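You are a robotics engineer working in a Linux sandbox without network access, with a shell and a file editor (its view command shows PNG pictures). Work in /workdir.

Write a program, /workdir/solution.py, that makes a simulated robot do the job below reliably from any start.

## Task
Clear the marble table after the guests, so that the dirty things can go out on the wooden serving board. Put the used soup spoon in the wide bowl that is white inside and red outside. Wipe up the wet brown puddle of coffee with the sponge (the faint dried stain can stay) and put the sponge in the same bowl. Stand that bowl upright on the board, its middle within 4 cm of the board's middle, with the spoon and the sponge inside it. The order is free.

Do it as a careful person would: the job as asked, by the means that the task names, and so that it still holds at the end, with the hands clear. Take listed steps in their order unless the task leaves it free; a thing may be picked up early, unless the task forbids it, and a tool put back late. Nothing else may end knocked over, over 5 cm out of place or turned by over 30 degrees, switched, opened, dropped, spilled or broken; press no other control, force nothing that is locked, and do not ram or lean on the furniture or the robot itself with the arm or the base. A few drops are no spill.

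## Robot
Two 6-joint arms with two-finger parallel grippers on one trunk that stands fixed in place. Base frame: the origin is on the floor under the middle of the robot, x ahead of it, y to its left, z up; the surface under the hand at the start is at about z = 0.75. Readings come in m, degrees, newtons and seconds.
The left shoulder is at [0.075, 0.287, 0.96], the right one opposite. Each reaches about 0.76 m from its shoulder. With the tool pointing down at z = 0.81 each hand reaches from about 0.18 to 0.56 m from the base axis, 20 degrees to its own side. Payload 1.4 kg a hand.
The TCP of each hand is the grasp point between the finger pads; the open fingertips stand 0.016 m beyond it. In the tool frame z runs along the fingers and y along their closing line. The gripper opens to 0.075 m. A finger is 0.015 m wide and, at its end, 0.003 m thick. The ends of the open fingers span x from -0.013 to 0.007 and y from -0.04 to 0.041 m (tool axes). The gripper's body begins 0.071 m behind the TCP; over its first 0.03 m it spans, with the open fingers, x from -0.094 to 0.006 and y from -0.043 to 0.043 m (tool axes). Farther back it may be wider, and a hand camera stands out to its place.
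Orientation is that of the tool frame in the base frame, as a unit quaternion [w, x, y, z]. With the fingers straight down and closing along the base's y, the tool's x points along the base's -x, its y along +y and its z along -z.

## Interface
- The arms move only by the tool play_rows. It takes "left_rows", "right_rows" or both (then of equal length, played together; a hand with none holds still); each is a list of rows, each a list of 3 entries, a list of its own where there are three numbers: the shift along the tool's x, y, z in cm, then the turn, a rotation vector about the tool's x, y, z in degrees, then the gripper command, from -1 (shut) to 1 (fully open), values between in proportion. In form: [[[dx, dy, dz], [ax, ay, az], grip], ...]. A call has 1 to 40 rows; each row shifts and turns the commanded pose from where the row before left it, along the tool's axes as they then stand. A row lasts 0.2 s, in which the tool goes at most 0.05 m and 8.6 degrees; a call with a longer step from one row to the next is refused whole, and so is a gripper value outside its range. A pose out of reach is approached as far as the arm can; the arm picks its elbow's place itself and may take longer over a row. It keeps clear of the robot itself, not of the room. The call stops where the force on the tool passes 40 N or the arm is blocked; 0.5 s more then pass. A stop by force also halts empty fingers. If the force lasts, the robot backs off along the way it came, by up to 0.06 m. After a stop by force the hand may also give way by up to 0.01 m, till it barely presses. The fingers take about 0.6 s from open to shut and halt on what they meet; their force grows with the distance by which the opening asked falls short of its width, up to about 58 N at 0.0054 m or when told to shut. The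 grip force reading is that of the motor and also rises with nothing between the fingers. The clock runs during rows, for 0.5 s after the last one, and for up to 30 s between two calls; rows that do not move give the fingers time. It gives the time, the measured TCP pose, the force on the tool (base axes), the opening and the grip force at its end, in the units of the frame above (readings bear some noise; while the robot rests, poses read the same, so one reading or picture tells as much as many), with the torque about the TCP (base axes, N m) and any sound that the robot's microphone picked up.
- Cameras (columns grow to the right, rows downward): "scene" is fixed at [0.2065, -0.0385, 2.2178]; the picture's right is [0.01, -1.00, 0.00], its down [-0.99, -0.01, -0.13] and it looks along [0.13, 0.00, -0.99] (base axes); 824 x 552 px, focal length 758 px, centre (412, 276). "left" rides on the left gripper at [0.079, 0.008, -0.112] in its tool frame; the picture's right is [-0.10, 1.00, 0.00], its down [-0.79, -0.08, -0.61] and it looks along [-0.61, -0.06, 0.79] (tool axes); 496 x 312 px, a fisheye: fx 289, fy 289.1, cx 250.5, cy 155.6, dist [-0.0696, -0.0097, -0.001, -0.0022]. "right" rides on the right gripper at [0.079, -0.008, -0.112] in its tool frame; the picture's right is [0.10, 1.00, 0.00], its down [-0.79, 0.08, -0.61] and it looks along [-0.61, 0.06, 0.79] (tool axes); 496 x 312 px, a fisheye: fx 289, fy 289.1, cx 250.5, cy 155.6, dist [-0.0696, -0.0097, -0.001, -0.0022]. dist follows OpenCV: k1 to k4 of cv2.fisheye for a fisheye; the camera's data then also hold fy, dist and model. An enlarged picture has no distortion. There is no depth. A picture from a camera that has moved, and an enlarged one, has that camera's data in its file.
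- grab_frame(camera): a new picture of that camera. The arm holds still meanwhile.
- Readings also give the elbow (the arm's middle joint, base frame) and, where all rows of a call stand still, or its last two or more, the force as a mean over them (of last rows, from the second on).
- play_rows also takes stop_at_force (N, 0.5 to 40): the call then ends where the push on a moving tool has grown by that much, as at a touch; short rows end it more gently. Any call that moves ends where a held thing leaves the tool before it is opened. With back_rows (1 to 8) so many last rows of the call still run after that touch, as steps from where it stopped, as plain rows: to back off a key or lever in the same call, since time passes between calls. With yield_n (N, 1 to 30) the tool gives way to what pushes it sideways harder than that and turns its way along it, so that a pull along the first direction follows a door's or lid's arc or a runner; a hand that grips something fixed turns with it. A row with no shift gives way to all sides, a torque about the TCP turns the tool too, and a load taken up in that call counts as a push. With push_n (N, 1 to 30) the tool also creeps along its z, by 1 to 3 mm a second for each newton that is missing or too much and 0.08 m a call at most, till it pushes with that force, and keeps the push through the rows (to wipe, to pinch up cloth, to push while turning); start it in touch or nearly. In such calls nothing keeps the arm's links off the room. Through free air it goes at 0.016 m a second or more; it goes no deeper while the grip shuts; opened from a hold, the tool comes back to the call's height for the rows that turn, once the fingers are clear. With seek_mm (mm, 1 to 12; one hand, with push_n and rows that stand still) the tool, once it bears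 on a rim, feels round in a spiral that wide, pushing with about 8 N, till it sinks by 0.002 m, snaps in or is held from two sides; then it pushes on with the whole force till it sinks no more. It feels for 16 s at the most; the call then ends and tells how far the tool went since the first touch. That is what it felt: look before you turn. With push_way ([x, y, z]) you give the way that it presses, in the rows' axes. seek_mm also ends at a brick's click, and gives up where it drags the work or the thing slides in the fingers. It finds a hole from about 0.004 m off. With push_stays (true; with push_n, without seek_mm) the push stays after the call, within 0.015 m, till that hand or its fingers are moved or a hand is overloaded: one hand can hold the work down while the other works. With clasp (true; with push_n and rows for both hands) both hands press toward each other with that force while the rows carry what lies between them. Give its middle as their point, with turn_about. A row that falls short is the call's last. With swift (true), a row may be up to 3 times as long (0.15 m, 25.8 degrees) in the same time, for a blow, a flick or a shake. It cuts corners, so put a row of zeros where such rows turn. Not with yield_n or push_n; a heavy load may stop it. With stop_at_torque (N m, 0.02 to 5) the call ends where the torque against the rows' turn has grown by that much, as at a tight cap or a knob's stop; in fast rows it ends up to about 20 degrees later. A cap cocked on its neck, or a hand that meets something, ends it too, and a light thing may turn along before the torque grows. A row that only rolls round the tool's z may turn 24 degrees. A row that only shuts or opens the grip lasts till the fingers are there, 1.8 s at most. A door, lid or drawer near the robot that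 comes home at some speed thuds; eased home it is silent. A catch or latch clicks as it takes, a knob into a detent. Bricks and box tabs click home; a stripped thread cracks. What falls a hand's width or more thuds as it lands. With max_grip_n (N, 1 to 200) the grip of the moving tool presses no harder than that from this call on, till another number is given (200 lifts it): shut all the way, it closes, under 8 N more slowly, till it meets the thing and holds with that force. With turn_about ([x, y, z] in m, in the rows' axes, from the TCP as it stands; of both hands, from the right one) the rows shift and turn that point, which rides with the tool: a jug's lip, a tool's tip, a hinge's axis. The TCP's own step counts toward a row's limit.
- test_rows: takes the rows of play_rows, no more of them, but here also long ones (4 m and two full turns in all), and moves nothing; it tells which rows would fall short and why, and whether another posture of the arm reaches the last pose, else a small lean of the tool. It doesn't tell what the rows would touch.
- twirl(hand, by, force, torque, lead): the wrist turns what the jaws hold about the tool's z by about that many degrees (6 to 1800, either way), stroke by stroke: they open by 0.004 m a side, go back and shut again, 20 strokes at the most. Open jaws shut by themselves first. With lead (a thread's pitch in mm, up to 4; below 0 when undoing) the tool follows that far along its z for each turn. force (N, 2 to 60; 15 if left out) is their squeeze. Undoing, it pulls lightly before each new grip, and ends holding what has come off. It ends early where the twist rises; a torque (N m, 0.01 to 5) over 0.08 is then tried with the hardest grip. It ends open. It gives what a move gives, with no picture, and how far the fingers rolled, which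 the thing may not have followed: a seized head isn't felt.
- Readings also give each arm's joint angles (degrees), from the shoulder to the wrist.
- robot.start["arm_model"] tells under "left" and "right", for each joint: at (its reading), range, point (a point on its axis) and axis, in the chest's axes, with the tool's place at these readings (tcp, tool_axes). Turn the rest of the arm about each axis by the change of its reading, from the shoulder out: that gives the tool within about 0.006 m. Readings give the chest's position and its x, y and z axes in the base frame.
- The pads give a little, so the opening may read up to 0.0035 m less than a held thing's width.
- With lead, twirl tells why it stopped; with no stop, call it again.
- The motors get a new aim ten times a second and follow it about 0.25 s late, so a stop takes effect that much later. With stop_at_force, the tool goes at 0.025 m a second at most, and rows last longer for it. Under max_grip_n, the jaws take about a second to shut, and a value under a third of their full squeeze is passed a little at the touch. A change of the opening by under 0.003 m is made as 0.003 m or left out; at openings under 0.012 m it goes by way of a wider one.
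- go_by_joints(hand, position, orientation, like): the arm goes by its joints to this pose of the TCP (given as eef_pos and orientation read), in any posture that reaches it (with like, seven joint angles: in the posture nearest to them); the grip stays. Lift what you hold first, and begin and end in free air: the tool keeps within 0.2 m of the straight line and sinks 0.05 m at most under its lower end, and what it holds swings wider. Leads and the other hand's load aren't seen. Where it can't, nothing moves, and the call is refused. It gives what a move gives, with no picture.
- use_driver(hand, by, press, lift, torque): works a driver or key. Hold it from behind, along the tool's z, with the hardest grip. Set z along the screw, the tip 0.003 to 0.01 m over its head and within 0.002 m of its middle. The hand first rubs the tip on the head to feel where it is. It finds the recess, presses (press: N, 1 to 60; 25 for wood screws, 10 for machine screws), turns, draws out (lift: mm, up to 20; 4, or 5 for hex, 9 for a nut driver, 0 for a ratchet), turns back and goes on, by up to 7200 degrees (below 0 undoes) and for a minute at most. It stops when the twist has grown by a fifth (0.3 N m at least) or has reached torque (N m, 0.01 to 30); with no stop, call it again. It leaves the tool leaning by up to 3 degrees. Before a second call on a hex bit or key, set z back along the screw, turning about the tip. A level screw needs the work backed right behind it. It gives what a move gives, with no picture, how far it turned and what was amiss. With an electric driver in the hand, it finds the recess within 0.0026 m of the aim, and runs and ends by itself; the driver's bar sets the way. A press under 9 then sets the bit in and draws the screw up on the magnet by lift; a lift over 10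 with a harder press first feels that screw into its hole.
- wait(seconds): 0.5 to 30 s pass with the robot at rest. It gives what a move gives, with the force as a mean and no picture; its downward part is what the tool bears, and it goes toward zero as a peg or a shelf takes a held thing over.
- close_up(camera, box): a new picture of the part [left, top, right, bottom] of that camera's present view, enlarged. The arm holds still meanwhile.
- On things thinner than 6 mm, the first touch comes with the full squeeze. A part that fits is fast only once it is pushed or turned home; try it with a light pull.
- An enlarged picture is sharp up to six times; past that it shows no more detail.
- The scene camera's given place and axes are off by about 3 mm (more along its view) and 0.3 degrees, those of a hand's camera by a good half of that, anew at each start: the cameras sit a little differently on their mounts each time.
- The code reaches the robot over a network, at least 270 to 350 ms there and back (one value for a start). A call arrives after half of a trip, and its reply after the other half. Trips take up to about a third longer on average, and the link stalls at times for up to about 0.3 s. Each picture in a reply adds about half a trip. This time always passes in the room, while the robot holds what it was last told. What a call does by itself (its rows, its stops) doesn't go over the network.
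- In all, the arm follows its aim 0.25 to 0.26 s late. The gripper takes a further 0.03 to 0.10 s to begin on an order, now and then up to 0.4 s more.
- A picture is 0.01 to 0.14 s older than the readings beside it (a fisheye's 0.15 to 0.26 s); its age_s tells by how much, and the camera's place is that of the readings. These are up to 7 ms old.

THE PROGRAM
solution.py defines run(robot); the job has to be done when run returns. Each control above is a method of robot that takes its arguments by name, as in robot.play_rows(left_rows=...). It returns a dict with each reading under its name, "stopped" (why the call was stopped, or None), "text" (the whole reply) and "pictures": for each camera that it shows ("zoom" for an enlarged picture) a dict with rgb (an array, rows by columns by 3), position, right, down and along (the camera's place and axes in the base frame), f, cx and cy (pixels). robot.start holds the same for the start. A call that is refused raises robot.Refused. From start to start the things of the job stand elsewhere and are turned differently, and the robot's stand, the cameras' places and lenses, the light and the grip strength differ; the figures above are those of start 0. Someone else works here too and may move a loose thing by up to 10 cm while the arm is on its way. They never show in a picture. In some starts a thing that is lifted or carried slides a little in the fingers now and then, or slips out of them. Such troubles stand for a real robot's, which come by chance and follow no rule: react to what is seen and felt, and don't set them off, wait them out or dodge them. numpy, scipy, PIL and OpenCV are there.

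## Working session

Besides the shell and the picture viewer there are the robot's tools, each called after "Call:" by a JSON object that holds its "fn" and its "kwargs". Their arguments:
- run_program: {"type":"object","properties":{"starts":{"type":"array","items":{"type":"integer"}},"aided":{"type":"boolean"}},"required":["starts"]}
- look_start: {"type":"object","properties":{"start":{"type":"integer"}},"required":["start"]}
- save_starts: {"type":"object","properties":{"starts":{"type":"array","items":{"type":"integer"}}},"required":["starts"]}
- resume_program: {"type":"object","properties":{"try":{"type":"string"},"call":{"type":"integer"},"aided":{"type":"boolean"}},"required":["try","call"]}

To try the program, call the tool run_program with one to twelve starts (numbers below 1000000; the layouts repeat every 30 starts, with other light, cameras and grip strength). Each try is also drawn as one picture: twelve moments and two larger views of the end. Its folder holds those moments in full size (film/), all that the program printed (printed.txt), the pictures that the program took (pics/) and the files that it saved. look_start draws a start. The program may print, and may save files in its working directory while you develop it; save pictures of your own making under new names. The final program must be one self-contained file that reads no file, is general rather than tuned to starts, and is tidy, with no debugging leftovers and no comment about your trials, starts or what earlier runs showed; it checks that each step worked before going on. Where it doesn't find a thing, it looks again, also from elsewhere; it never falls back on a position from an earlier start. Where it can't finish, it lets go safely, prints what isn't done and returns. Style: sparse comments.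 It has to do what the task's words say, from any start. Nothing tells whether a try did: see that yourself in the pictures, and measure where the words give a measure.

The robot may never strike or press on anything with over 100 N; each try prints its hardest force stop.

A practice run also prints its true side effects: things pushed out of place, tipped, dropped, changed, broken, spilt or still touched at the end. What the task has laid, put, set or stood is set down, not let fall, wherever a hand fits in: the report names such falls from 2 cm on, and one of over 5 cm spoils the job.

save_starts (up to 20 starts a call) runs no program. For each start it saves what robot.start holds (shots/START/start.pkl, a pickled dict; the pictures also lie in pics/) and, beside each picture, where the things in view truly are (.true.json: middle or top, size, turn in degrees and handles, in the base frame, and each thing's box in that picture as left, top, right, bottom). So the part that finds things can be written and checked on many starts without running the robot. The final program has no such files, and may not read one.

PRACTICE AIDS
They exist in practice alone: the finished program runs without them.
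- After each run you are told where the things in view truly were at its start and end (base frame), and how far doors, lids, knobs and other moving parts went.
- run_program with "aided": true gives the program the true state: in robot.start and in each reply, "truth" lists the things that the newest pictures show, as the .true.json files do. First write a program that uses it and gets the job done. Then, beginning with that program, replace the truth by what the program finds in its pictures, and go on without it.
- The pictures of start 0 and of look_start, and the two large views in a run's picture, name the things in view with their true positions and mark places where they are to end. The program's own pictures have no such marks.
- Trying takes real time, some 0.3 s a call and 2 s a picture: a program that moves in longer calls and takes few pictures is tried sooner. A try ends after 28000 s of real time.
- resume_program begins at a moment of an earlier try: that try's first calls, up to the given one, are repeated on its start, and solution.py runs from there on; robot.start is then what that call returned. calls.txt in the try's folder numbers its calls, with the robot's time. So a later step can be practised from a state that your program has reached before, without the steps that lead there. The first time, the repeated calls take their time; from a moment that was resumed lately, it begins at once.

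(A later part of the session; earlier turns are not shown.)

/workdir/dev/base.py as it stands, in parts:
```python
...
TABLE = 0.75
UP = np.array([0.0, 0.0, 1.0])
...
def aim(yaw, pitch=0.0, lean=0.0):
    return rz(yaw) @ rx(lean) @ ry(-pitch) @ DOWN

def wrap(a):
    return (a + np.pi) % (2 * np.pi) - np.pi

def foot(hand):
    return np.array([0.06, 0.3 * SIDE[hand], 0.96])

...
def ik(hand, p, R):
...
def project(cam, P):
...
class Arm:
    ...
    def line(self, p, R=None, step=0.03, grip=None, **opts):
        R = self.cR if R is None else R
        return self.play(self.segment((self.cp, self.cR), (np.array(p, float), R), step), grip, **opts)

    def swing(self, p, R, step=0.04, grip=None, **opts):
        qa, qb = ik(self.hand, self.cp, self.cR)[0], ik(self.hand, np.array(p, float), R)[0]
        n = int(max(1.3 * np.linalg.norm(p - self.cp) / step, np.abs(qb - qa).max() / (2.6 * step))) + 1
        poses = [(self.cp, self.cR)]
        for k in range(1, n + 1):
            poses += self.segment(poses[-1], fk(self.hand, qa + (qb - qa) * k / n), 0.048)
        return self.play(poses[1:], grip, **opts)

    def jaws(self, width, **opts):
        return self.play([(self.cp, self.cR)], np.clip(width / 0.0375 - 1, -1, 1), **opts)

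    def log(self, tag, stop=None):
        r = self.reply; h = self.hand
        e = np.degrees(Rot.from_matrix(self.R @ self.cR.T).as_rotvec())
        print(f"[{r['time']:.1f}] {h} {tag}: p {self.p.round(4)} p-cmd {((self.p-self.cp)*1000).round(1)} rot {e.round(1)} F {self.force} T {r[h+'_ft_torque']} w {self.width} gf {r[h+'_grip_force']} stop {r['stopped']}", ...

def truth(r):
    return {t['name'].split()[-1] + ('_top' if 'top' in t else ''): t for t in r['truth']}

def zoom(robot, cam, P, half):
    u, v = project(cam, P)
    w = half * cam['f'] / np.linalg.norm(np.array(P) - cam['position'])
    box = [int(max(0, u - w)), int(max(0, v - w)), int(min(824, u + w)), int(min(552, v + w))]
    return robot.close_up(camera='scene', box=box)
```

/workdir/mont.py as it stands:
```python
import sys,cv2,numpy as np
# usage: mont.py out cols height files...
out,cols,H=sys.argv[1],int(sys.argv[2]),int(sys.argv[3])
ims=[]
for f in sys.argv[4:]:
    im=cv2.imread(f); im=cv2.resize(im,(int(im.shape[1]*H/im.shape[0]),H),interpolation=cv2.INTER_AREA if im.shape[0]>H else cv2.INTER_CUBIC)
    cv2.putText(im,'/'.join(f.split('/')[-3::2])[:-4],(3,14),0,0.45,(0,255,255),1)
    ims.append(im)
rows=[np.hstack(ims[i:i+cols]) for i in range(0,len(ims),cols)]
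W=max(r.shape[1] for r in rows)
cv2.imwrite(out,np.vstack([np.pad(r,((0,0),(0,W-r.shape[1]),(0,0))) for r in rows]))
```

View /workdir/view/z.png

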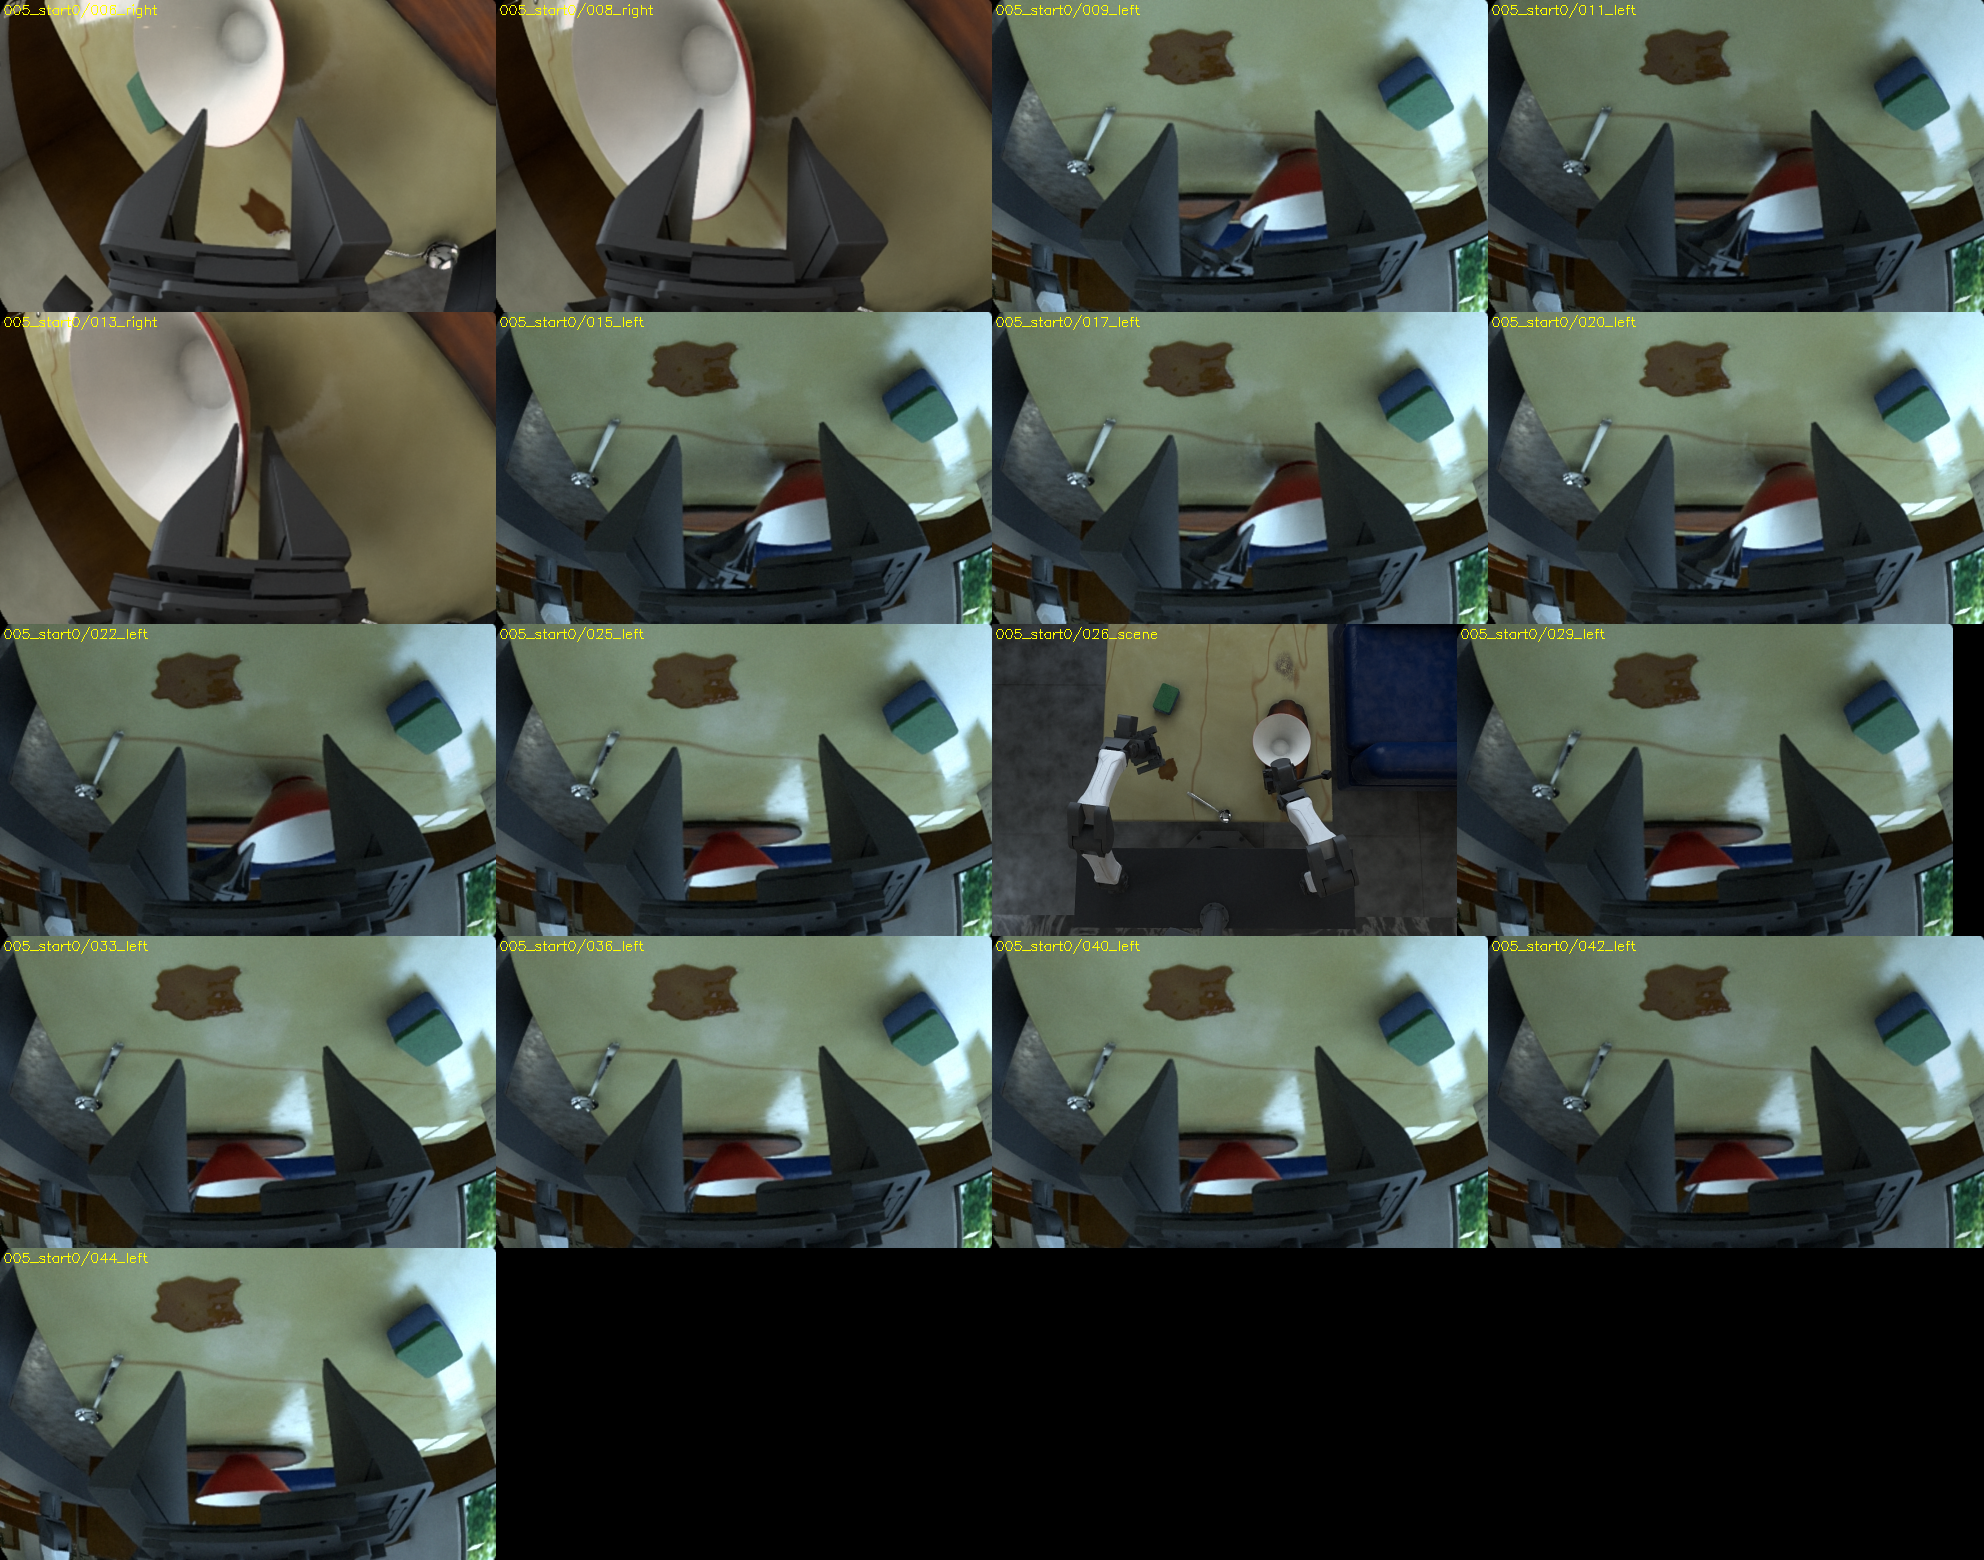

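```bash
cd /workdir; cat >> dev/base.py <<'E'

def ortho(cam, z, centre, half, res):
    t = np.arange(-half, half, res) + res / 2
    X, Y = np.meshgrid(centre[0] - t, centre[1] - t, indexing='ij')
    uv = project(cam, np.stack([X, Y, np.full_like(X, z)], -1)).astype(np.float32)
    return cv2.remap(cam['rgb'], uv[..., 0], uv[..., 1], cv2.INTER_LINEAR), X, Y

def sponge_truth(T):
    k = np.array(T['sponge']['corners'])[:, :2]
    e = max((k[1] - k[0], k[2] - k[1]), key=np.linalg.norm)
    return np.array(T['sponge']['centre']), np.arctan2(e[1], e[0])

def settle(A, p, R, n=2):
    for _ in range(n):
        A.line(A.cp + p - A.p, R @ A.R.T @ A.cR)

def peek(robot, tag, cam, names):
    r = robot.grab_frame(camera=cam); T = truth(r)
    print('   ', tag, {k: (v.get('centre'), v.get('tilt', v.get('top_z')), v.get('yaw')) for k, v in T.items() if k in names})
    return T

def dq(A):
    return np.degrees(ik(A.hand, A.p, A.R)[0] - ik(A.hand, A.cp, A.cR)[0]).round(2)
E
cat > dev/e5.py <<'E'
def run(robot):
    L,Rr=Arm(robot,'left'),Arm(robot,'right')
    T=truth(robot.start); cam=robot.start['pictures']['scene']
    im,X,Y=ortho(cam,TABLE,(0.42,0.2),0.12,0.002); f=im.astype(float)+1
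    m=(f[...,0]/f[...,1]>1.4); pud=np.array([X[m].mean(),Y[m].mean(),TABLE]); print('puddle',pud,m.sum()*4e-2,'cm2')
    zoom(robot,cam,pud,0.1)
    Rr.swing(np.array([0.29,-0.02,0.86]),aim(np.radians(62),np.radians(25))); Rr.log('watch')
    c,yaw=sponge_truth(T); yaw=wrap(2*yaw)/2; print(c,yaw)
    R=aim(yaw,np.radians(15)); p=np.array([c[0],c[1],0.774]); print(ik('left',p,R))
    L.swing(p+.06*UP,R); settle(L,p+.06*UP,R,1); L.log('pre'); robot.grab_frame(camera='left')
    L.line(L.cp-.03*UP,step=.015); L.log('pre2'); robot.grab_frame(camera='left')
    L.line(L.cp-.03*UP,step=.01); L.log('at'); robot.grab_frame(camera='left'); peek(robot,'at','right',['sponge'])
    L.jaws(0,max_grip_n=20); L.log('shut'); robot.grab_frame(camera='left'); peek(robot,'shut','right',['sponge'])
    L.line(L.cp+.04*UP,step=.015); L.log('lift'); peek(robot,'lift','right',['sponge'])
    R=aim(0,np.radians(15)); a=pud+[-0.0,0.07,0.024]
    L.line(a+.03*UP,R); L.log('over')
    for k in range(5):
        L.line(L.cp-.01*UP,step=.005); L.log('down')
    peek(robot,'down','right',['sponge'])
    for k in range(4):
        L.line(L.cp+[0,-.035,0],step=.01); L.log('wipe'); peek(robot,'wipe','right',['sponge'])
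    L.line(L.cp+.08*UP,step=.015); L.log('up'); peek(robot,'up','right',['sponge'])
    L.line(np.array([0.3,0.4,0.85])); zoom(robot,cam,pud,0.1)
E
cat dev/base.py dev/e5.py > solution.py
```

```text
(no output)
```

Call:
{"fn": "run_program", "kwargs": {"starts": [7], "aided": true}}

```text
start 7: the program ran to its end; ended at 46 s after 34 calls; force stops 0; side effects: dish sponge is still touched; picture: runs/006_start7/film.png
truly, at the start (base frame, m): soup spoon middle [0.411, 0.025, 0.759], turned 90.0 degrees; noodle bowl middle [0.553, 0.024, 0.792], turned -8.0 degrees; sponge middle [0.533, 0.215, 0.766]; wooden serving board top [0.414, -0.205, 0.768], turned 171.0 degrees; wooden serving board middle [0.414, -0.205, 0.759], turned 171.0 degrees
truly, at the end (base frame, m): soup spoon middle [0.411, 0.025, 0.759], turned 90.0 degrees; noodle bowl middle [0.553, 0.024, 0.792], turned -8.0 degrees; sponge middle [0.299, 0.404, 0.837]; wooden serving board top [0.414, -0.205, 0.768], turned 171.0 degrees; wooden serving board middle [0.414, -0.205, 0.759], turned 171.0 degrees
2, None)}
[18.1] left shut: p [0.535  0.2149 0.7762] p-cmd [2.5 0.3 4.2] rot [ 0.  -0.7 -0.1] F [ 4.  -0.9  0.5] T [0.02, 0.0, 0.05] w 0.03 gf 12.3 stop None 
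    shut {'sponge': ([0.535, 0.216, 0.767], 0.783, None)}
[21.3] left lift: p [0.5294 0.2137 0.8057] p-cmd [-3.1 -0.9 -6.3] rot [0.1 1.  0.1] F [10.7 -1.2 -1.4] T [-0.02, 0.07, -0.09] w 0.0242 gf 15.6 stop None 
    lift {'sponge': ([0.529, 0.217, 0.791], 0.812, None)}
[23.9] left over: p [0.3824 0.2884 0.8011] p-cmd [-1.5 -1.7 -2.9] rot [-0.3  0.4 -0.3] F [ 6.5 -0.2 -2.4] T [-0.05, -0.05, -0.03] w 0.0242 gf 16.3 stop None 
[25.4] left down: p [0.385  0.2884 0.7974] p-cmd [ 1.1 -1.7  3.4] rot [-0.4 -0.6 -0.2] F [ 0.2 -0.6  2.3] T [-0.03, 0.04, -0.01] w 0.0242 gf 16.1 stop None 
[26.8] left down: p [0.3851 0.2887 0.7871] p-cmd [ 1.2 -1.4  3.1] rot [-0.5 -0.5 -0.1] F [ 1.  -0.6  2.6] T [-0.05, 0.06, -0.05] w 0.0242 gf 16.1 stop None 
[28.3] left down: p [0.3849 0.2886 0.7801] p-cmd [ 1.  -1.5  6.1] rot [-0.5 -0.6 -0.1] F [-0.7 -0.2  3.4] T [-0.05, 0.08, -0.07] w 0.0242 gf 16.5 stop None 
[29.7] left down: p [0.3859 0.2883 0.7747] p-cmd [ 2.  -1.8 10.7] rot [-0.3 -0.9 -0.2] F [-3.8 -0.4  6.8] T [-0.02, -0.08, -0.09] w 0.0242 gf 17.7 stop None 
[31.1] left down: p [0.3864 0.2889 0.7707] p-cmd [ 2.5 -1.2 16.7] rot [-0.3 -1.  -0. ] F [-3.4 -0.4 13.1] T [-0.01, 0.03, 0.0] w 0.0246 gf 19.1 stop None 
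    down {'sponge': ([0.383, 0.289, 0.766], 0.783, None)}
[33.2] left wipe: p [0.3868 0.2795 0.7694] p-cmd [ 2.9 24.4 15.4] rot [ 5.2 -1.1  1. ] F [-5.8  5.2 12.2] T [-0.01, -0.15, -0.01] w 0.0246 gf 19.0 stop None 
    wipe {'sponge': ([0.384, 0.285, 0.766], 0.785, None)}
[35.3] left wipe: p [0.3929 0.2473 0.7694] p-cmd [ 9.  27.2 15.4] rot [ 6.3 -2.5  1.2] F [-3.6  7.8 10.9] T [0.09, -0.03, -0.09] w 0.0246 gf 18.7 stop None 
    wipe {'sponge': ([0.391, 0.254, 0.766], 0.785, None)}
[37.4] left wipe: p [0.3981 0.2088 0.7697] p-cmd [14.2 23.7 15.7] rot [ 5.4 -3.5  1.2] F [-3.4  7.8 10.7] T [0.04, -0.13, -0.02] w 0.0246 gf 19.0 stop None 
    wipe {'sponge': ([0.397, 0.216, 0.766], 0.785, None)}
[39.5] left wipe: p [0.399  0.1745 0.7702] p-cmd [15.1 24.4 16.2] rot [ 5.3 -3.8  1.2] F [-2.2  7.2 11.4] T [0.09, -0.07, -0.05] w 0.0246 gf 18.3 stop None 
    wipe {'sponge': ([0.398, 0.181, 0.766], 0.786, None)}
[42.0] left up: p [0.381  0.1529 0.8277] p-cmd [-2.9  2.8 -6.3] rot [ 0.7  0.9 -0.1] F [-0.1  0.4 -3.1] T [0.0, -0.07, -0.02] w 0.0242 gf 16.2 stop None 
    up {'sponge': ([0.378, 0.155, 0.814], 0.834, None)}
```

```bash
cd /workdir; head -11 runs/006_start7/printed.txt; python3 mont.py view/z.png 4 312 $(ls runs/006_start7/pics/*.png | grep -v 000_)
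```

```text
puddle [0.38393333 0.22008    0.75      ] 24.0 cm2
[3.3] right watch: p [ 0.2932 -0.0199  0.8632] p-cmd [3.2 0.1 3.2] rot [ 0.3 -0.5 -0.5] F [3.1 2.4 1.4] T [-0.01, 0.08, -0.05] w 0.0749 gf 0.0 stop None 
[0.533 0.215 0.766] -0.7378150601204654
(array([-0.17720782,  0.93156498,  1.28406984,  0.70280253, -0.13805233,
       -0.54511514]), np.float64(0.06869950851312018))
[7.7] left pre: p [0.5322 0.2151 0.8347] p-cmd [-0.3  0.5  2.7] rot [ 0.1 -0.2  0.5] F [-6.1  0.6  0. ] T [-0.01, -0.02, 0.06] w 0.0749 gf 0.0 stop None 
[9.6] left pre2: p [0.5344 0.2142 0.8084] p-cmd [ 1.9 -0.4  6.4] rot [ 0.1 -0.3  0.4] F [-0.5  0.2  1.1] T [0.08, 0.05, 0.02] w 0.0749 gf 0.0 stop None 
[11.7] left at: p [0.5345 0.2147 0.7776] p-cmd [2.  0.1 5.6] rot [ 0.1 -0.3  0.5] F [-0.6 -0.9  2.1] T [0.05, 0.05, 0.04] w 0.0749 gf 0.0 stop None 
    at {'sponge': ([0.533, 0.215, 0.766], 0.782, None)}
[18.1] left shut: p [0.535  0.2149 0.7762] p-cmd [2.5 0.3 4.2] rot [ 0.  -0.7 -0.1] F [ 4.  -0.9  0.5] T [0.02, 0.0, 0.05] w 0.03 gf 12.3 stop None 
    shut {'sponge': ([0.535, 0.216, 0.767], 0.783, None)}
```

View /workdir/view/z.png

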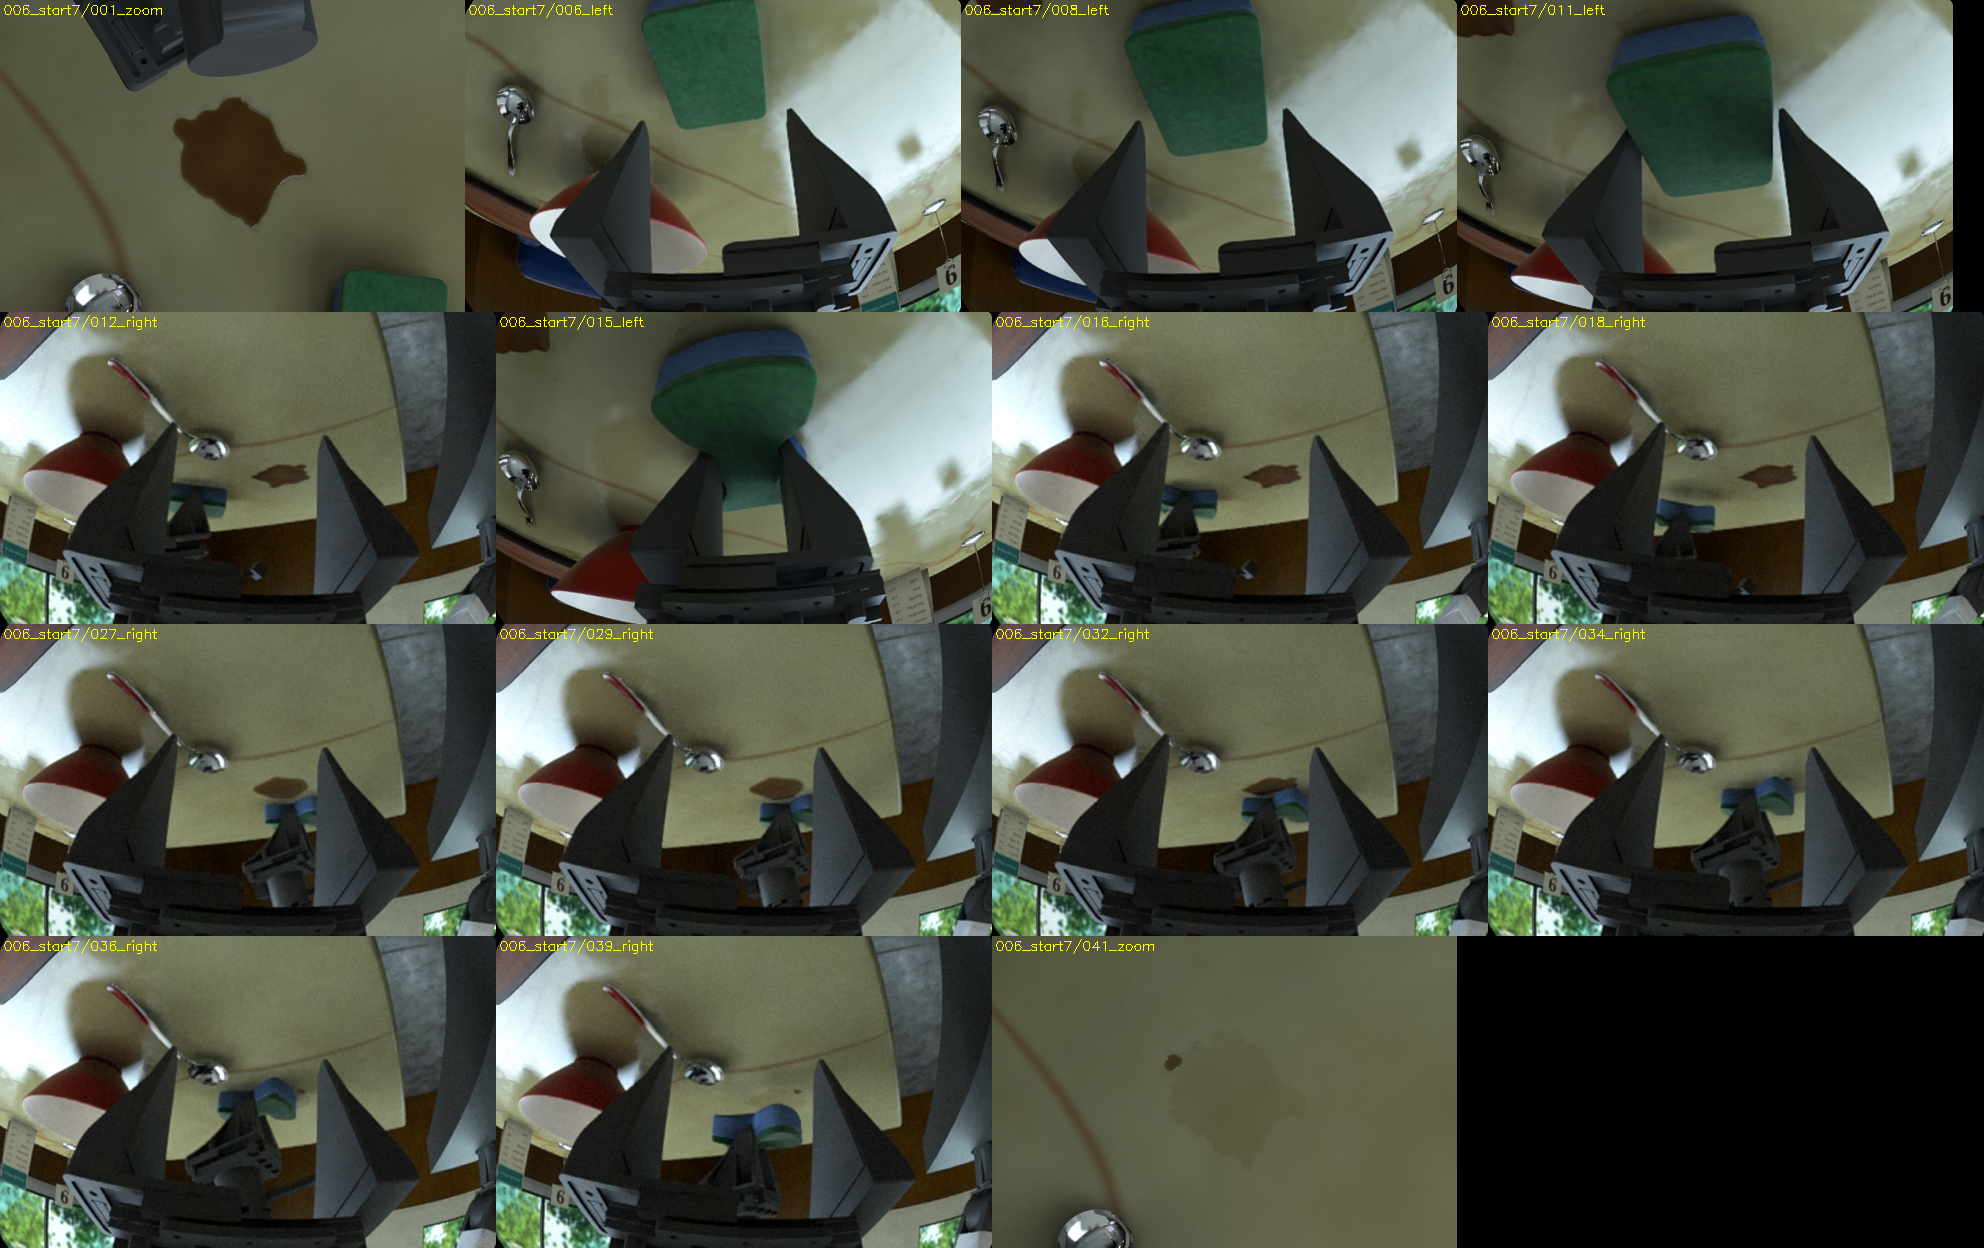

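```bash
cd /workdir; cat > dev/e6.py <<'E'
def run(robot):
    L,Rr=Arm(robot,'left'),Arm(robot,'right')
    T=truth(robot.start); cam=robot.start['pictures']['scene']
    Rr.swing(np.array([0.2,-0.45,1.0]),aim(-0.8))
    c,yaw=sponge_truth(T)
    d=c-foot('left'); az=np.arctan2(d[1],d[0]); u=np.array([np.cos(az),np.sin(az),0])
    R=aim(az-np.pi/2,0,np.radians(52))
    tip=np.array([c[0],c[1],0.782])-0.005*u; p=tip-0.016*R[:,2]
    print(ik('left',p,R),ik('left',p+.04*UP,R))
    L.swing(p+.04*UP,R,grip=-1); settle(L,p+.03*UP,R,1); L.log('pre'); robot.grab_frame(camera='left')
    for k in range(6):
        L.line(L.cp-.01*UP,step=.005); L.log('down')
    robot.grab_frame(camera='left'); peek(robot,'down','scene',['sponge'])
    for k in range(4):
        L.line(L.cp-.03*u,step=.008); L.log('drag'); peek(robot,'drag','left',['sponge'])
    L.line(L.cp+.08*UP); L.log('up'); peek(robot,'up','left',['sponge'])
    L.swing(np.array([0.2,0.45,1.0]),aim(0.8))
    # spoon
    s=T['spoon']; y=np.radians(s['yaw']); e=np.array([np.cos(y),np.sin(y),0]); g=np.array(s['centre'])+0.015*e
    g[2]=TABLE+0.016
    d=g-foot('right'); az=np.arctan2(d[1],d[0]); yaw=az+wrap(2*(y-az))/2
    R=aim(yaw,np.radians(10)); print(ik('right',g,R))
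    Rr.swing(g+.06*UP,R,grip=0.2); settle(Rr,g+.04*UP,R,1); Rr.log('pre'); robot.grab_frame(camera='right')
    Rr.line(Rr.cp-.025*UP,step=.01); Rr.log('pre')
    for k in range(7):
        Rr.line(Rr.cp-.004*UP,step=.005); Rr.log('down')
    robot.grab_frame(camera='right')
    Rr.line(Rr.cp+.012*UP,step=.005); Rr.log('ease')
    Rr.jaws(0); Rr.log('shut'); peek(robot,'shut','right',['spoon'])
    Rr.line(Rr.cp+.05*UP,step=.01); Rr.log('lift'); peek(robot,'lift','right',['spoon'])
    Rr.line(Rr.cp-.05*UP,step=.01); Rr.log('back'); Rr.jaws(.03); Rr.line(Rr.cp+.05*UP,step=.01)
E
cat dev/base.py dev/e6.py > solution.py
```

```text
(no output)
```

Call:
{"fn": "run_program", "kwargs": {"starts": [16,10], "aided": true}}

```text
start 16: the program ran to its end; ended at 67 s after 43 calls; force stops 0; side effects: dish sponge was laid on the spill, not wiped over it; picture: runs/007_start16/film.png
truly, at the start (base frame, m): soup spoon middle [0.366, 0.041, 0.759], turned 124.0 degrees; noodle bowl middle [0.555, 0.038, 0.792], turned 177.0 degrees; sponge middle [0.742, 0.23, 0.766]; wooden serving board top [0.547, -0.239, 0.768], turned 149.0 degrees; wooden serving board middle [0.547, -0.239, 0.759], turned 149.0 degrees
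truly, at the end (base frame, m): soup spoon middle [0.37, 0.043, 0.759], turned 129.0 degrees; noodle bowl middle [0.555, 0.038, 0.792], turned 177.0 degrees; sponge middle [0.634, 0.247, 0.766]; wooden serving board top [0.547, -0.239, 0.768], turned 149.0 degrees; wooden serving board middle [0.547, -0.239, 0.759], turned 149.0 degrees
drag {'sponge': ([0.65, 0.244, 0.768], 0.789, None)}
[29.5] left up: p [0.6092 0.248  0.8352] p-cmd [ 0.9  2.4 -2.8] rot [ 0.3  0.  -0.2] F [ 3.1  0.4 -2.7] T [0.0, -0.12, -0.01] w 0.0 gf 44.5 stop None 
    up {'sponge': ([0.634, 0.247, 0.766], 0.782, None)}
(array([0.90075361, 0.93785254, 1.30181128, 0.84863586, 0.16627636,
       1.2590127 ]), np.float64(0.07099885524109545))
[46.4] right pre: p [0.3608 0.0563 0.8102] p-cmd [4.5 0.5 9.7] rot [ 0.2 -0.8 -0.2] F [2.6 2.9 1.6] T [-0.09, -0.02, -0.04] w 0.0448 gf 0.2 stop None 
[48.2] right pre: p [0.3611 0.0563 0.7836] p-cmd [4.8 0.5 8.1] rot [ 0.2 -0.8 -0.3] F [-1.5 -0.3  2.1] T [-0.04, 0.0, -0.04] w 0.0448 gf 0.1 stop None 
[49.2] right down: p [0.3604 0.0563 0.7785] p-cmd [4.1 0.5 7. ] rot [ 0.1 -0.7 -0.2] F [-1.5 -2.   1. ] T [-0.08, 0.0, -0.03] w 0.0448 gf 0.0 stop None 
[50.2] right down: p [0.3602 0.0569 0.7747] p-cmd [3.9 1.1 7.2] rot [ 0.2 -0.8 -0.2] F [-0.3  0.8  1.9] T [-0.07, -0.03, -0.03] w 0.0448 gf 0.0 stop None 
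[51.3] right down: p [0.3606 0.0567 0.7714] p-cmd [4.3 0.9 7.9] rot [ 0.2 -0.8 -0.2] F [0.2 0.2 2.9] T [-0.02, 0.04, -0.06] w 0.0448 gf 0.0 stop None 
[52.4] right down: p [0.3606 0.0568 0.7712] p-cmd [ 4.3  1.  11.7] rot [ 0.2 -0.8 -0.2] F [-0.7 -0.4  3.7] T [0.05, 0.01, 0.0] w 0.0448 gf 0.1 stop None 
[53.4] right down: p [0.361  0.0565 0.7708] p-cmd [ 4.7  0.7 15.3] rot [ 0.2 -0.8 -0.3] F [-1.7 -1.9  5.7] T [0.0, -0.02, 0.0] w 0.0448 gf 0.1 stop None 
[54.5] right down: p [0.3603 0.0571 0.7706] p-cmd [ 4.   1.3 19.1] rot [ 0.2 -0.8 -0.2] F [-2.9 -3.6  6.4] T [0.08, -0.05, 0.03] w 0.0448 gf 0.1 stop None 
[55.5] right down: p [0.3613 0.0562 0.7702] p-cmd [ 5.   0.4 22.7] rot [ 0.2 -0.8 -0.3] F [-3.8 -2.8  9. ] T [0.02, -0.01, 0.01] w 0.0448 gf 0.1 stop None 
[57.4] right ease: p [0.3604 0.0568 0.771 ] p-cmd [ 4.1  1.  11.5] rot [ 0.2 -0.8 -0.2] F [-2.  -2.9  3.1] T [0.01, -0.02, -0.02] w 0.0448 gf 0.0 stop None 
[58.8] right shut: p [0.3621 0.059  0.7711] p-cmd [ 5.8  3.2 11.6] rot [ 0.7 -1.3 -0.3] F [-2.7 -3.3  3.2] T [0.03, 0.0, -0.01] w 0.0057 gf 57.8 stop None 
    shut {'spoon': ([0.373, 0.045, 0.759], 17, 129.0)}
[61.3] right lift: p [0.3564 0.0503 0.7996] p-cmd [ 0.1 -5.5 -9.9] rot [-1.5  0.6 -0.1] F [ 0.5  0.  -4.6] T [-0.03, -0.05, -0.01] w 0.0049 gf 58.3 stop None 
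    lift {'spoon': ([0.366, 0.037, 0.787], 20, 130.0)}
[63.8] right back: p [0.3604 0.0567 0.7709] p-cmd [ 4.1  0.9 11.4] rot [ 0.3 -0.8 -0.1] F [1.2 0.7 3.7] T [0.03, -0.03, 0.05] w 0.0053 gf 58.0 stop None

start 10: the program ran to its end; ended at 63 s after 43 calls; force stops 0; side effects: dish sponge was laid on the spill, not wiped over it; picture: runs/007_start10/film.png
truly, at the start (base frame, m): soup spoon middle [0.358, 0.082, 0.759], turned 44.0 degrees; noodle bowl middle [0.497, -0.087, 0.792], turned -144.0 degrees; sponge middle [0.699, -0.035, 0.766]; wooden serving board top [0.408, -0.333, 0.768], turned -33.0 degrees; wooden serving board middle [0.408, -0.333, 0.759], turned -33.0 degrees
truly, at the end (base frame, m): soup spoon middle [0.362, 0.085, 0.759], turned 38.0 degrees; noodle bowl middle [0.465, -0.101, 0.792], turned -116.0 degrees; sponge middle [0.614, -0.002, 0.766]; wooden serving board top [0.408, -0.333, 0.768], turned -33.0 degrees; wooden serving board middle [0.408, -0.333, 0.759], turned -33.0 degrees
e 
    drag {'sponge': ([0.614, 0.005, 0.776], 0.808, None)}
[28.1] left up: p [0.5796 0.0293 0.8328] p-cmd [ 1.2  0.6 -6. ] rot [0.6 0.1 0.1] F [ 0.7 -1.2 -2.6] T [-0.02, -0.09, 0.0] w 0.0 gf 34.9 stop None 
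    up {'sponge': ([0.614, -0.002, 0.766], 0.782, None)}
(array([ 0.90028297,  1.11721707,  0.955909  ,  0.89542935, -0.02291526,
       -0.13035045]), np.float64(0.03268863242986897))
[42.5] right pre: p [0.3674 0.0936 0.8049] p-cmd [-2.3 -1.9  3.6] rot [0.1 0.2 0.5] F [-4.2 -5.8  1.7] T [-0.07, 0.09, 0.06] w 0.0449 gf 0.1 stop None 
[44.3] right pre: p [0.3713 0.0972 0.7835] p-cmd [1.6 1.7 7.2] rot [ 0.8 -0.3  0.3] F [0.  0.5 1.4] T [-0.06, 0.05, -0.01] w 0.0449 gf 0.1 stop None 
[45.3] right down: p [0.3714 0.0977 0.7799] p-cmd [1.7 2.2 7.6] rot [ 0.8 -0.3  0.3] F [-0.1 -0.2  1.9] T [0.01, 0.01, -0.02] w 0.0449 gf 0.1 stop None 
[46.3] right down: p [0.3714 0.098  0.7756] p-cmd [1.7 2.5 7.3] rot [ 0.8 -0.3  0.3] F [-0.3  0.   2.5] T [-0.05, 0.06, 0.03] w 0.0449 gf 0.1 stop None 
[47.4] right down: p [0.3707 0.0967 0.7707] p-cmd [1.  1.2 6.4] rot [ 0.7 -0.3  0.3] F [-1.  -2.   1.8] T [-0.03, 0.03, 0.04] w 0.0449 gf 0.1 stop None 
[48.4] right down: p [0.3704 0.0969 0.7703] p-cmd [ 0.7  1.4 10. ] rot [ 0.7 -0.3  0.3] F [-1.5 -2.1  3.4] T [0.09, -0.03, 0.02] w 0.0449 gf 0.0 stop None 
[49.4] right down: p [0.3702 0.097  0.7702] p-cmd [ 0.5  1.5 13.9] rot [ 0.7 -0.3  0.3] F [-1.8 -1.8  4.2] T [0.07, 0.03, 0.03] w 0.0449 gf 0.1 stop None 
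[50.4] right down: p [0.3708 0.0966 0.7697] p-cmd [ 1.1  1.1 17.4] rot [ 0.6 -0.2  0.2] F [-4.6 -4.3  5.7] T [0.08, 0.01, 0.02] w 0.0449 gf 0.1 stop None 
[51.4] right down: p [0.3707 0.0968 0.7698] p-cmd [ 1.   1.3 21.5] rot [ 0.6 -0.2  0.2] F [1.6 3.4 6.5] T [0.1, 0.07, 0.0] w 0.0449 gf 0.0 stop None 
[53.3] right ease: p [0.3706 0.0969 0.7704] p-cmd [ 0.9  1.4 10.1] rot [ 0.7 -0.1  0.3] F [2.  1.3 3.5] T [0.04, 0.06, 0.02] w 0.0449 gf 0.1 stop None 
[54.7] right shut: p [0.3669 0.1024 0.7699] p-cmd [-2.8  6.9  9.6] rot [1.6 0.1 0.1] F [-2.8 -1.4  3. ] T [0.1, -0.03, 0.04] w 0.0043 gf 51.0 stop None 
    shut {'spoon': ([0.354, 0.088, 0.762], 44, 48.0)}
[57.3] right lift: p [0.3649 0.0932 0.798 ] p-cmd [ -4.8  -2.3 -12.3] rot [-1.   1.3 -0.1] F [ 5.7  7.2 -2.3] T [0.05, 0.05, 0.0] w 0.0027 gf 50.8 stop None 
    lift {'spoon': ([0.353, 0.078, 0.796], 91, 47.0)}
[59.8] right back: p [0.3709 0.1009 0.7755] p-cmd [ 1.2  5.4 15.2] rot [ 1.1 -0.5 -0.1] F [-1.5  0.2  3.8] T [0.04, -0.02, -0.04] w 0.0027 gf 51.3 stop None
```

```bash
cd /workdir; head -19 runs/007_start16/printed.txt; head -19 runs/007_start10/printed.txt; python3 mont.py view/z.png 4 250 $(ls runs/007_start16/pics/*.png runs/007_start10/pics/*.png | grep -v 000_)
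```

```text
(array([-0.18404601,  1.15865896,  1.17472397, -0.09773729,  0.06440435,
       -1.5203871 ]), np.float64(0.05531129510195987)) (array([-0.18404601,  1.0718091 ,  1.17480709, -0.01097056,  0.06440435,
       -1.5203871 ]), np.float64(0.055320955079680045))
[9.5] left pre: p [0.7265 0.2312 0.8238] p-cmd [-1.2 -2.2  5.8] rot [-0.   0.3 -0.2] F [-1.3 -1.2  1.1] T [0.01, 0.12, 0.08] w 0.0 gf 44.6 stop None 
[11.4] left down: p [0.7277 0.2324 0.8156] p-cmd [ 0.  -1.   7.6] rot [-0.  -0.2 -0.1] F [-3.4 -0.1  2.9] T [-0.01, 0.04, 0.03] w 0.0 gf 44.7 stop None 
[12.9] left down: p [0.7266 0.2326 0.8026] p-cmd [-1.1 -0.8  4.6] rot [ 0.   0.4 -0.1] F [-4.7 -0.3  1.5] T [-0.03, 0.09, -0.01] w 0.0 gf 44.9 stop None 
[14.3] left down: p [0.7269 0.2325 0.7943] p-cmd [-0.8 -0.9  6.3] rot [ 0.   0.2 -0.1] F [-6.   1.4  2.9] T [-0.01, 0.08, 0.02] w 0.0 gf 44.0 stop None 
[15.7] left down: p [0.7298 0.2321 0.7925] p-cmd [ 2.1 -1.3 14.5] rot [-0.2 -0.9 -0.1] F [-6.5  1.5  3.5] T [-0.05, 0.05, 0.0] w 0.0 gf 44.5 stop None 
[17.1] left down: p [0.7336 0.2305 0.7899] p-cmd [ 5.9 -2.9 21.9] rot [-0.2 -2.3 -0.2] F [-4.   1.7  5.1] T [-0.06, 0.1, -0.05] w 0.0 gf 44.7 stop None 
[18.6] left down: p [0.7383 0.2312 0.7884] p-cmd [10.6 -2.2 30.4] rot [-0.3 -3.5  0. ] F [-4.5  0.1  3.9] T [-0.02, 0.1, -0.03] w 0.0 gf 44.6 stop None 
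    down {'sponge': ([0.752, 0.229, 0.766], 0.784, None)}
[21.3] left drag: p [0.7159 0.234  0.7881] p-cmd [18.1 -2.5 30.1] rot [-0.6 -5.8 -0.3] F [ 7.9 -1.1 -1.1] T [-0.08, 0.03, 0.04] w 0.0 gf 45.2 stop None 
    drag {'sponge': ([0.735, 0.232, 0.767], 0.787, None)}
[23.5] left drag: p [0.6873 0.2381 0.7876] p-cmd [19.3 -1.4 29.6] rot [-0.6 -6.  -0.3] F [ 6.6 -0.8  0.4] T [-0.03, -0.02, -0.04] w 0.0 gf 44.3 stop None 
    drag {'sponge': ([0.707, 0.238, 0.767], 0.788, None)}
[25.5] left drag: p [0.6595 0.2407 0.7875] p-cmd [21.4 -1.9 29.5] rot [-0.6 -5.9 -0.5] F [ 5.5 -0.4  0.5] T [-0.04, 0.04, -0.05] w 0.0 gf 44.8 stop None 
    drag {'sponge': ([0.68, 0.241, 0.768], 0.788, None)}
[27.6] left drag: p [0.6296 0.2437 0.7871] p-cmd [21.3 -1.9 29.1] rot [-0.3 -6.1 -0.5] F [ 4.2 -0.2  0.3] T [-0.02, 0.01, -0.09] w 0.0 gf 44.7 stop None 
    drag {'sponge': ([0.65, 0.244, 0.768], 0.789, None)}
(array([-0.5595246 ,  1.34156275,  0.79260362,  0.10128255,  0.06038684,
       -1.52354194]), np.float64(0.019558133121310717)) (array([-0.5595246 ,  1.26093719,  0.79274413,  0.18176759,  0.06038684,
       -1.52354194]), np.float64(0.0195680204751158))
[8.5] left pre: p [ 0.6847 -0.0275  0.8266] p-cmd [-0.  -0.5  7.8] rot [-0.6  0.2 -0.1] F [0.3 0.1 0.5] T [0.05, 0.12, -0.03] w 0.0 gf 34.6 stop None 
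[10.4] left down: p [ 0.6873 -0.0284  0.8237] p-cmd [ 2.6 -1.4 14.9] rot [-1.  -0.5  0. ] F [ 2.3 -1.2  1.7] T [0.06, 0.13, 0.0] w 0.0 gf 34.6 stop None 
[11.8] left down: p [ 0.6901 -0.0298  0.8226] p-cmd [ 5.4 -2.8 23.8] rot [-1.6 -1.5  0. ] F [-1.6  1.3  3.9] T [0.0, 0.4, -0.02] w 0.0 gf 34.3 stop None 
[13.2] left down: p [ 0.6941 -0.0318  0.8222] p-cmd [ 9.4 -4.8 33.4] rot [-2.3 -3.2  0.1] F [-4.8  3.   5.2] T [-0.04, 0.36, -0.05] w 0.0 gf 34.5 stop None 
[14.7] left down: p [ 0.6965 -0.0333  0.8188] p-cmd [11.8 -6.3 40. ] rot [-2.6 -3.9  0.1] F [-3.   1.2  4.9] T [-0.04, 0.46, -0.01] w 0.0 gf 34.3 stop None 
[16.1] left down: p [ 0.7008 -0.0317  0.815 ] p-cmd [16.1 -4.7 46.2] rot [-3.2 -5.1  0.6] F [-4.4  3.5  5.6] T [-0.07, 0.37, 0.07] w 0.0 gf 34.4 stop None 
[17.5] left down: p [ 0.7058 -0.0286  0.8105] p-cmd [21.1 -1.6 51.7] rot [-3.6 -6.   1.2] F [-3.8  4.   5.6] T [-0.07, 0.39, 0.06] w 0.0 gf 34.3 stop None 
    down {'sponge': ([0.699, -0.035, 0.766], 0.782, None)}
[20.0] left drag: p [ 0.677  -0.0117  0.7889] p-cmd [18.9  1.4 30.1] rot [-2.6 -5.1  1.4] F [ 9.1 -4.1 -0.6] T [-0.06, 0.17, 0.11] w 0.0 gf 34.5 stop None 
    drag {'sponge': ([0.685, -0.029, 0.767], 0.784, None)}
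[22.1] left drag: p [ 0.6484 -0.0024  0.7873] p-cmd [16.8 -3.2 28.5] rot [-2.2 -5.1  0.8] F [ 7.2 -4.1 -0.6] T [-0.02, 0.14, 0.01] w 0.0 gf 34.1 stop None 
    drag {'sponge': ([0.658, -0.021, 0.767], 0.786, None)}
[24.2] left drag: p [0.6263 0.0126 0.7871] p-cmd [21.3 -2.1 28.3] rot [-2.2 -5.3  0.9] F [ 6.2 -2.  -0.7] T [-0.01, 0.12, -0.05] w 0.0 gf 34.1 stop None 
    drag {'sponge': ([0.636, -0.007, 0.769], 0.789, None)}
[26.3] left drag: p [0.6003 0.0252 0.7883] p-cmd [21.9 -3.5 29.5] rot [-2.2 -5.7  0.8] F [ 6.6 -0.9 -0.6] T [-0.01, 0.02, -0.06] w 0.0 gf 34.4 stop None 
    drag {'sponge': ([0.614, 0.005, 0.776], 0.808, None)}
```

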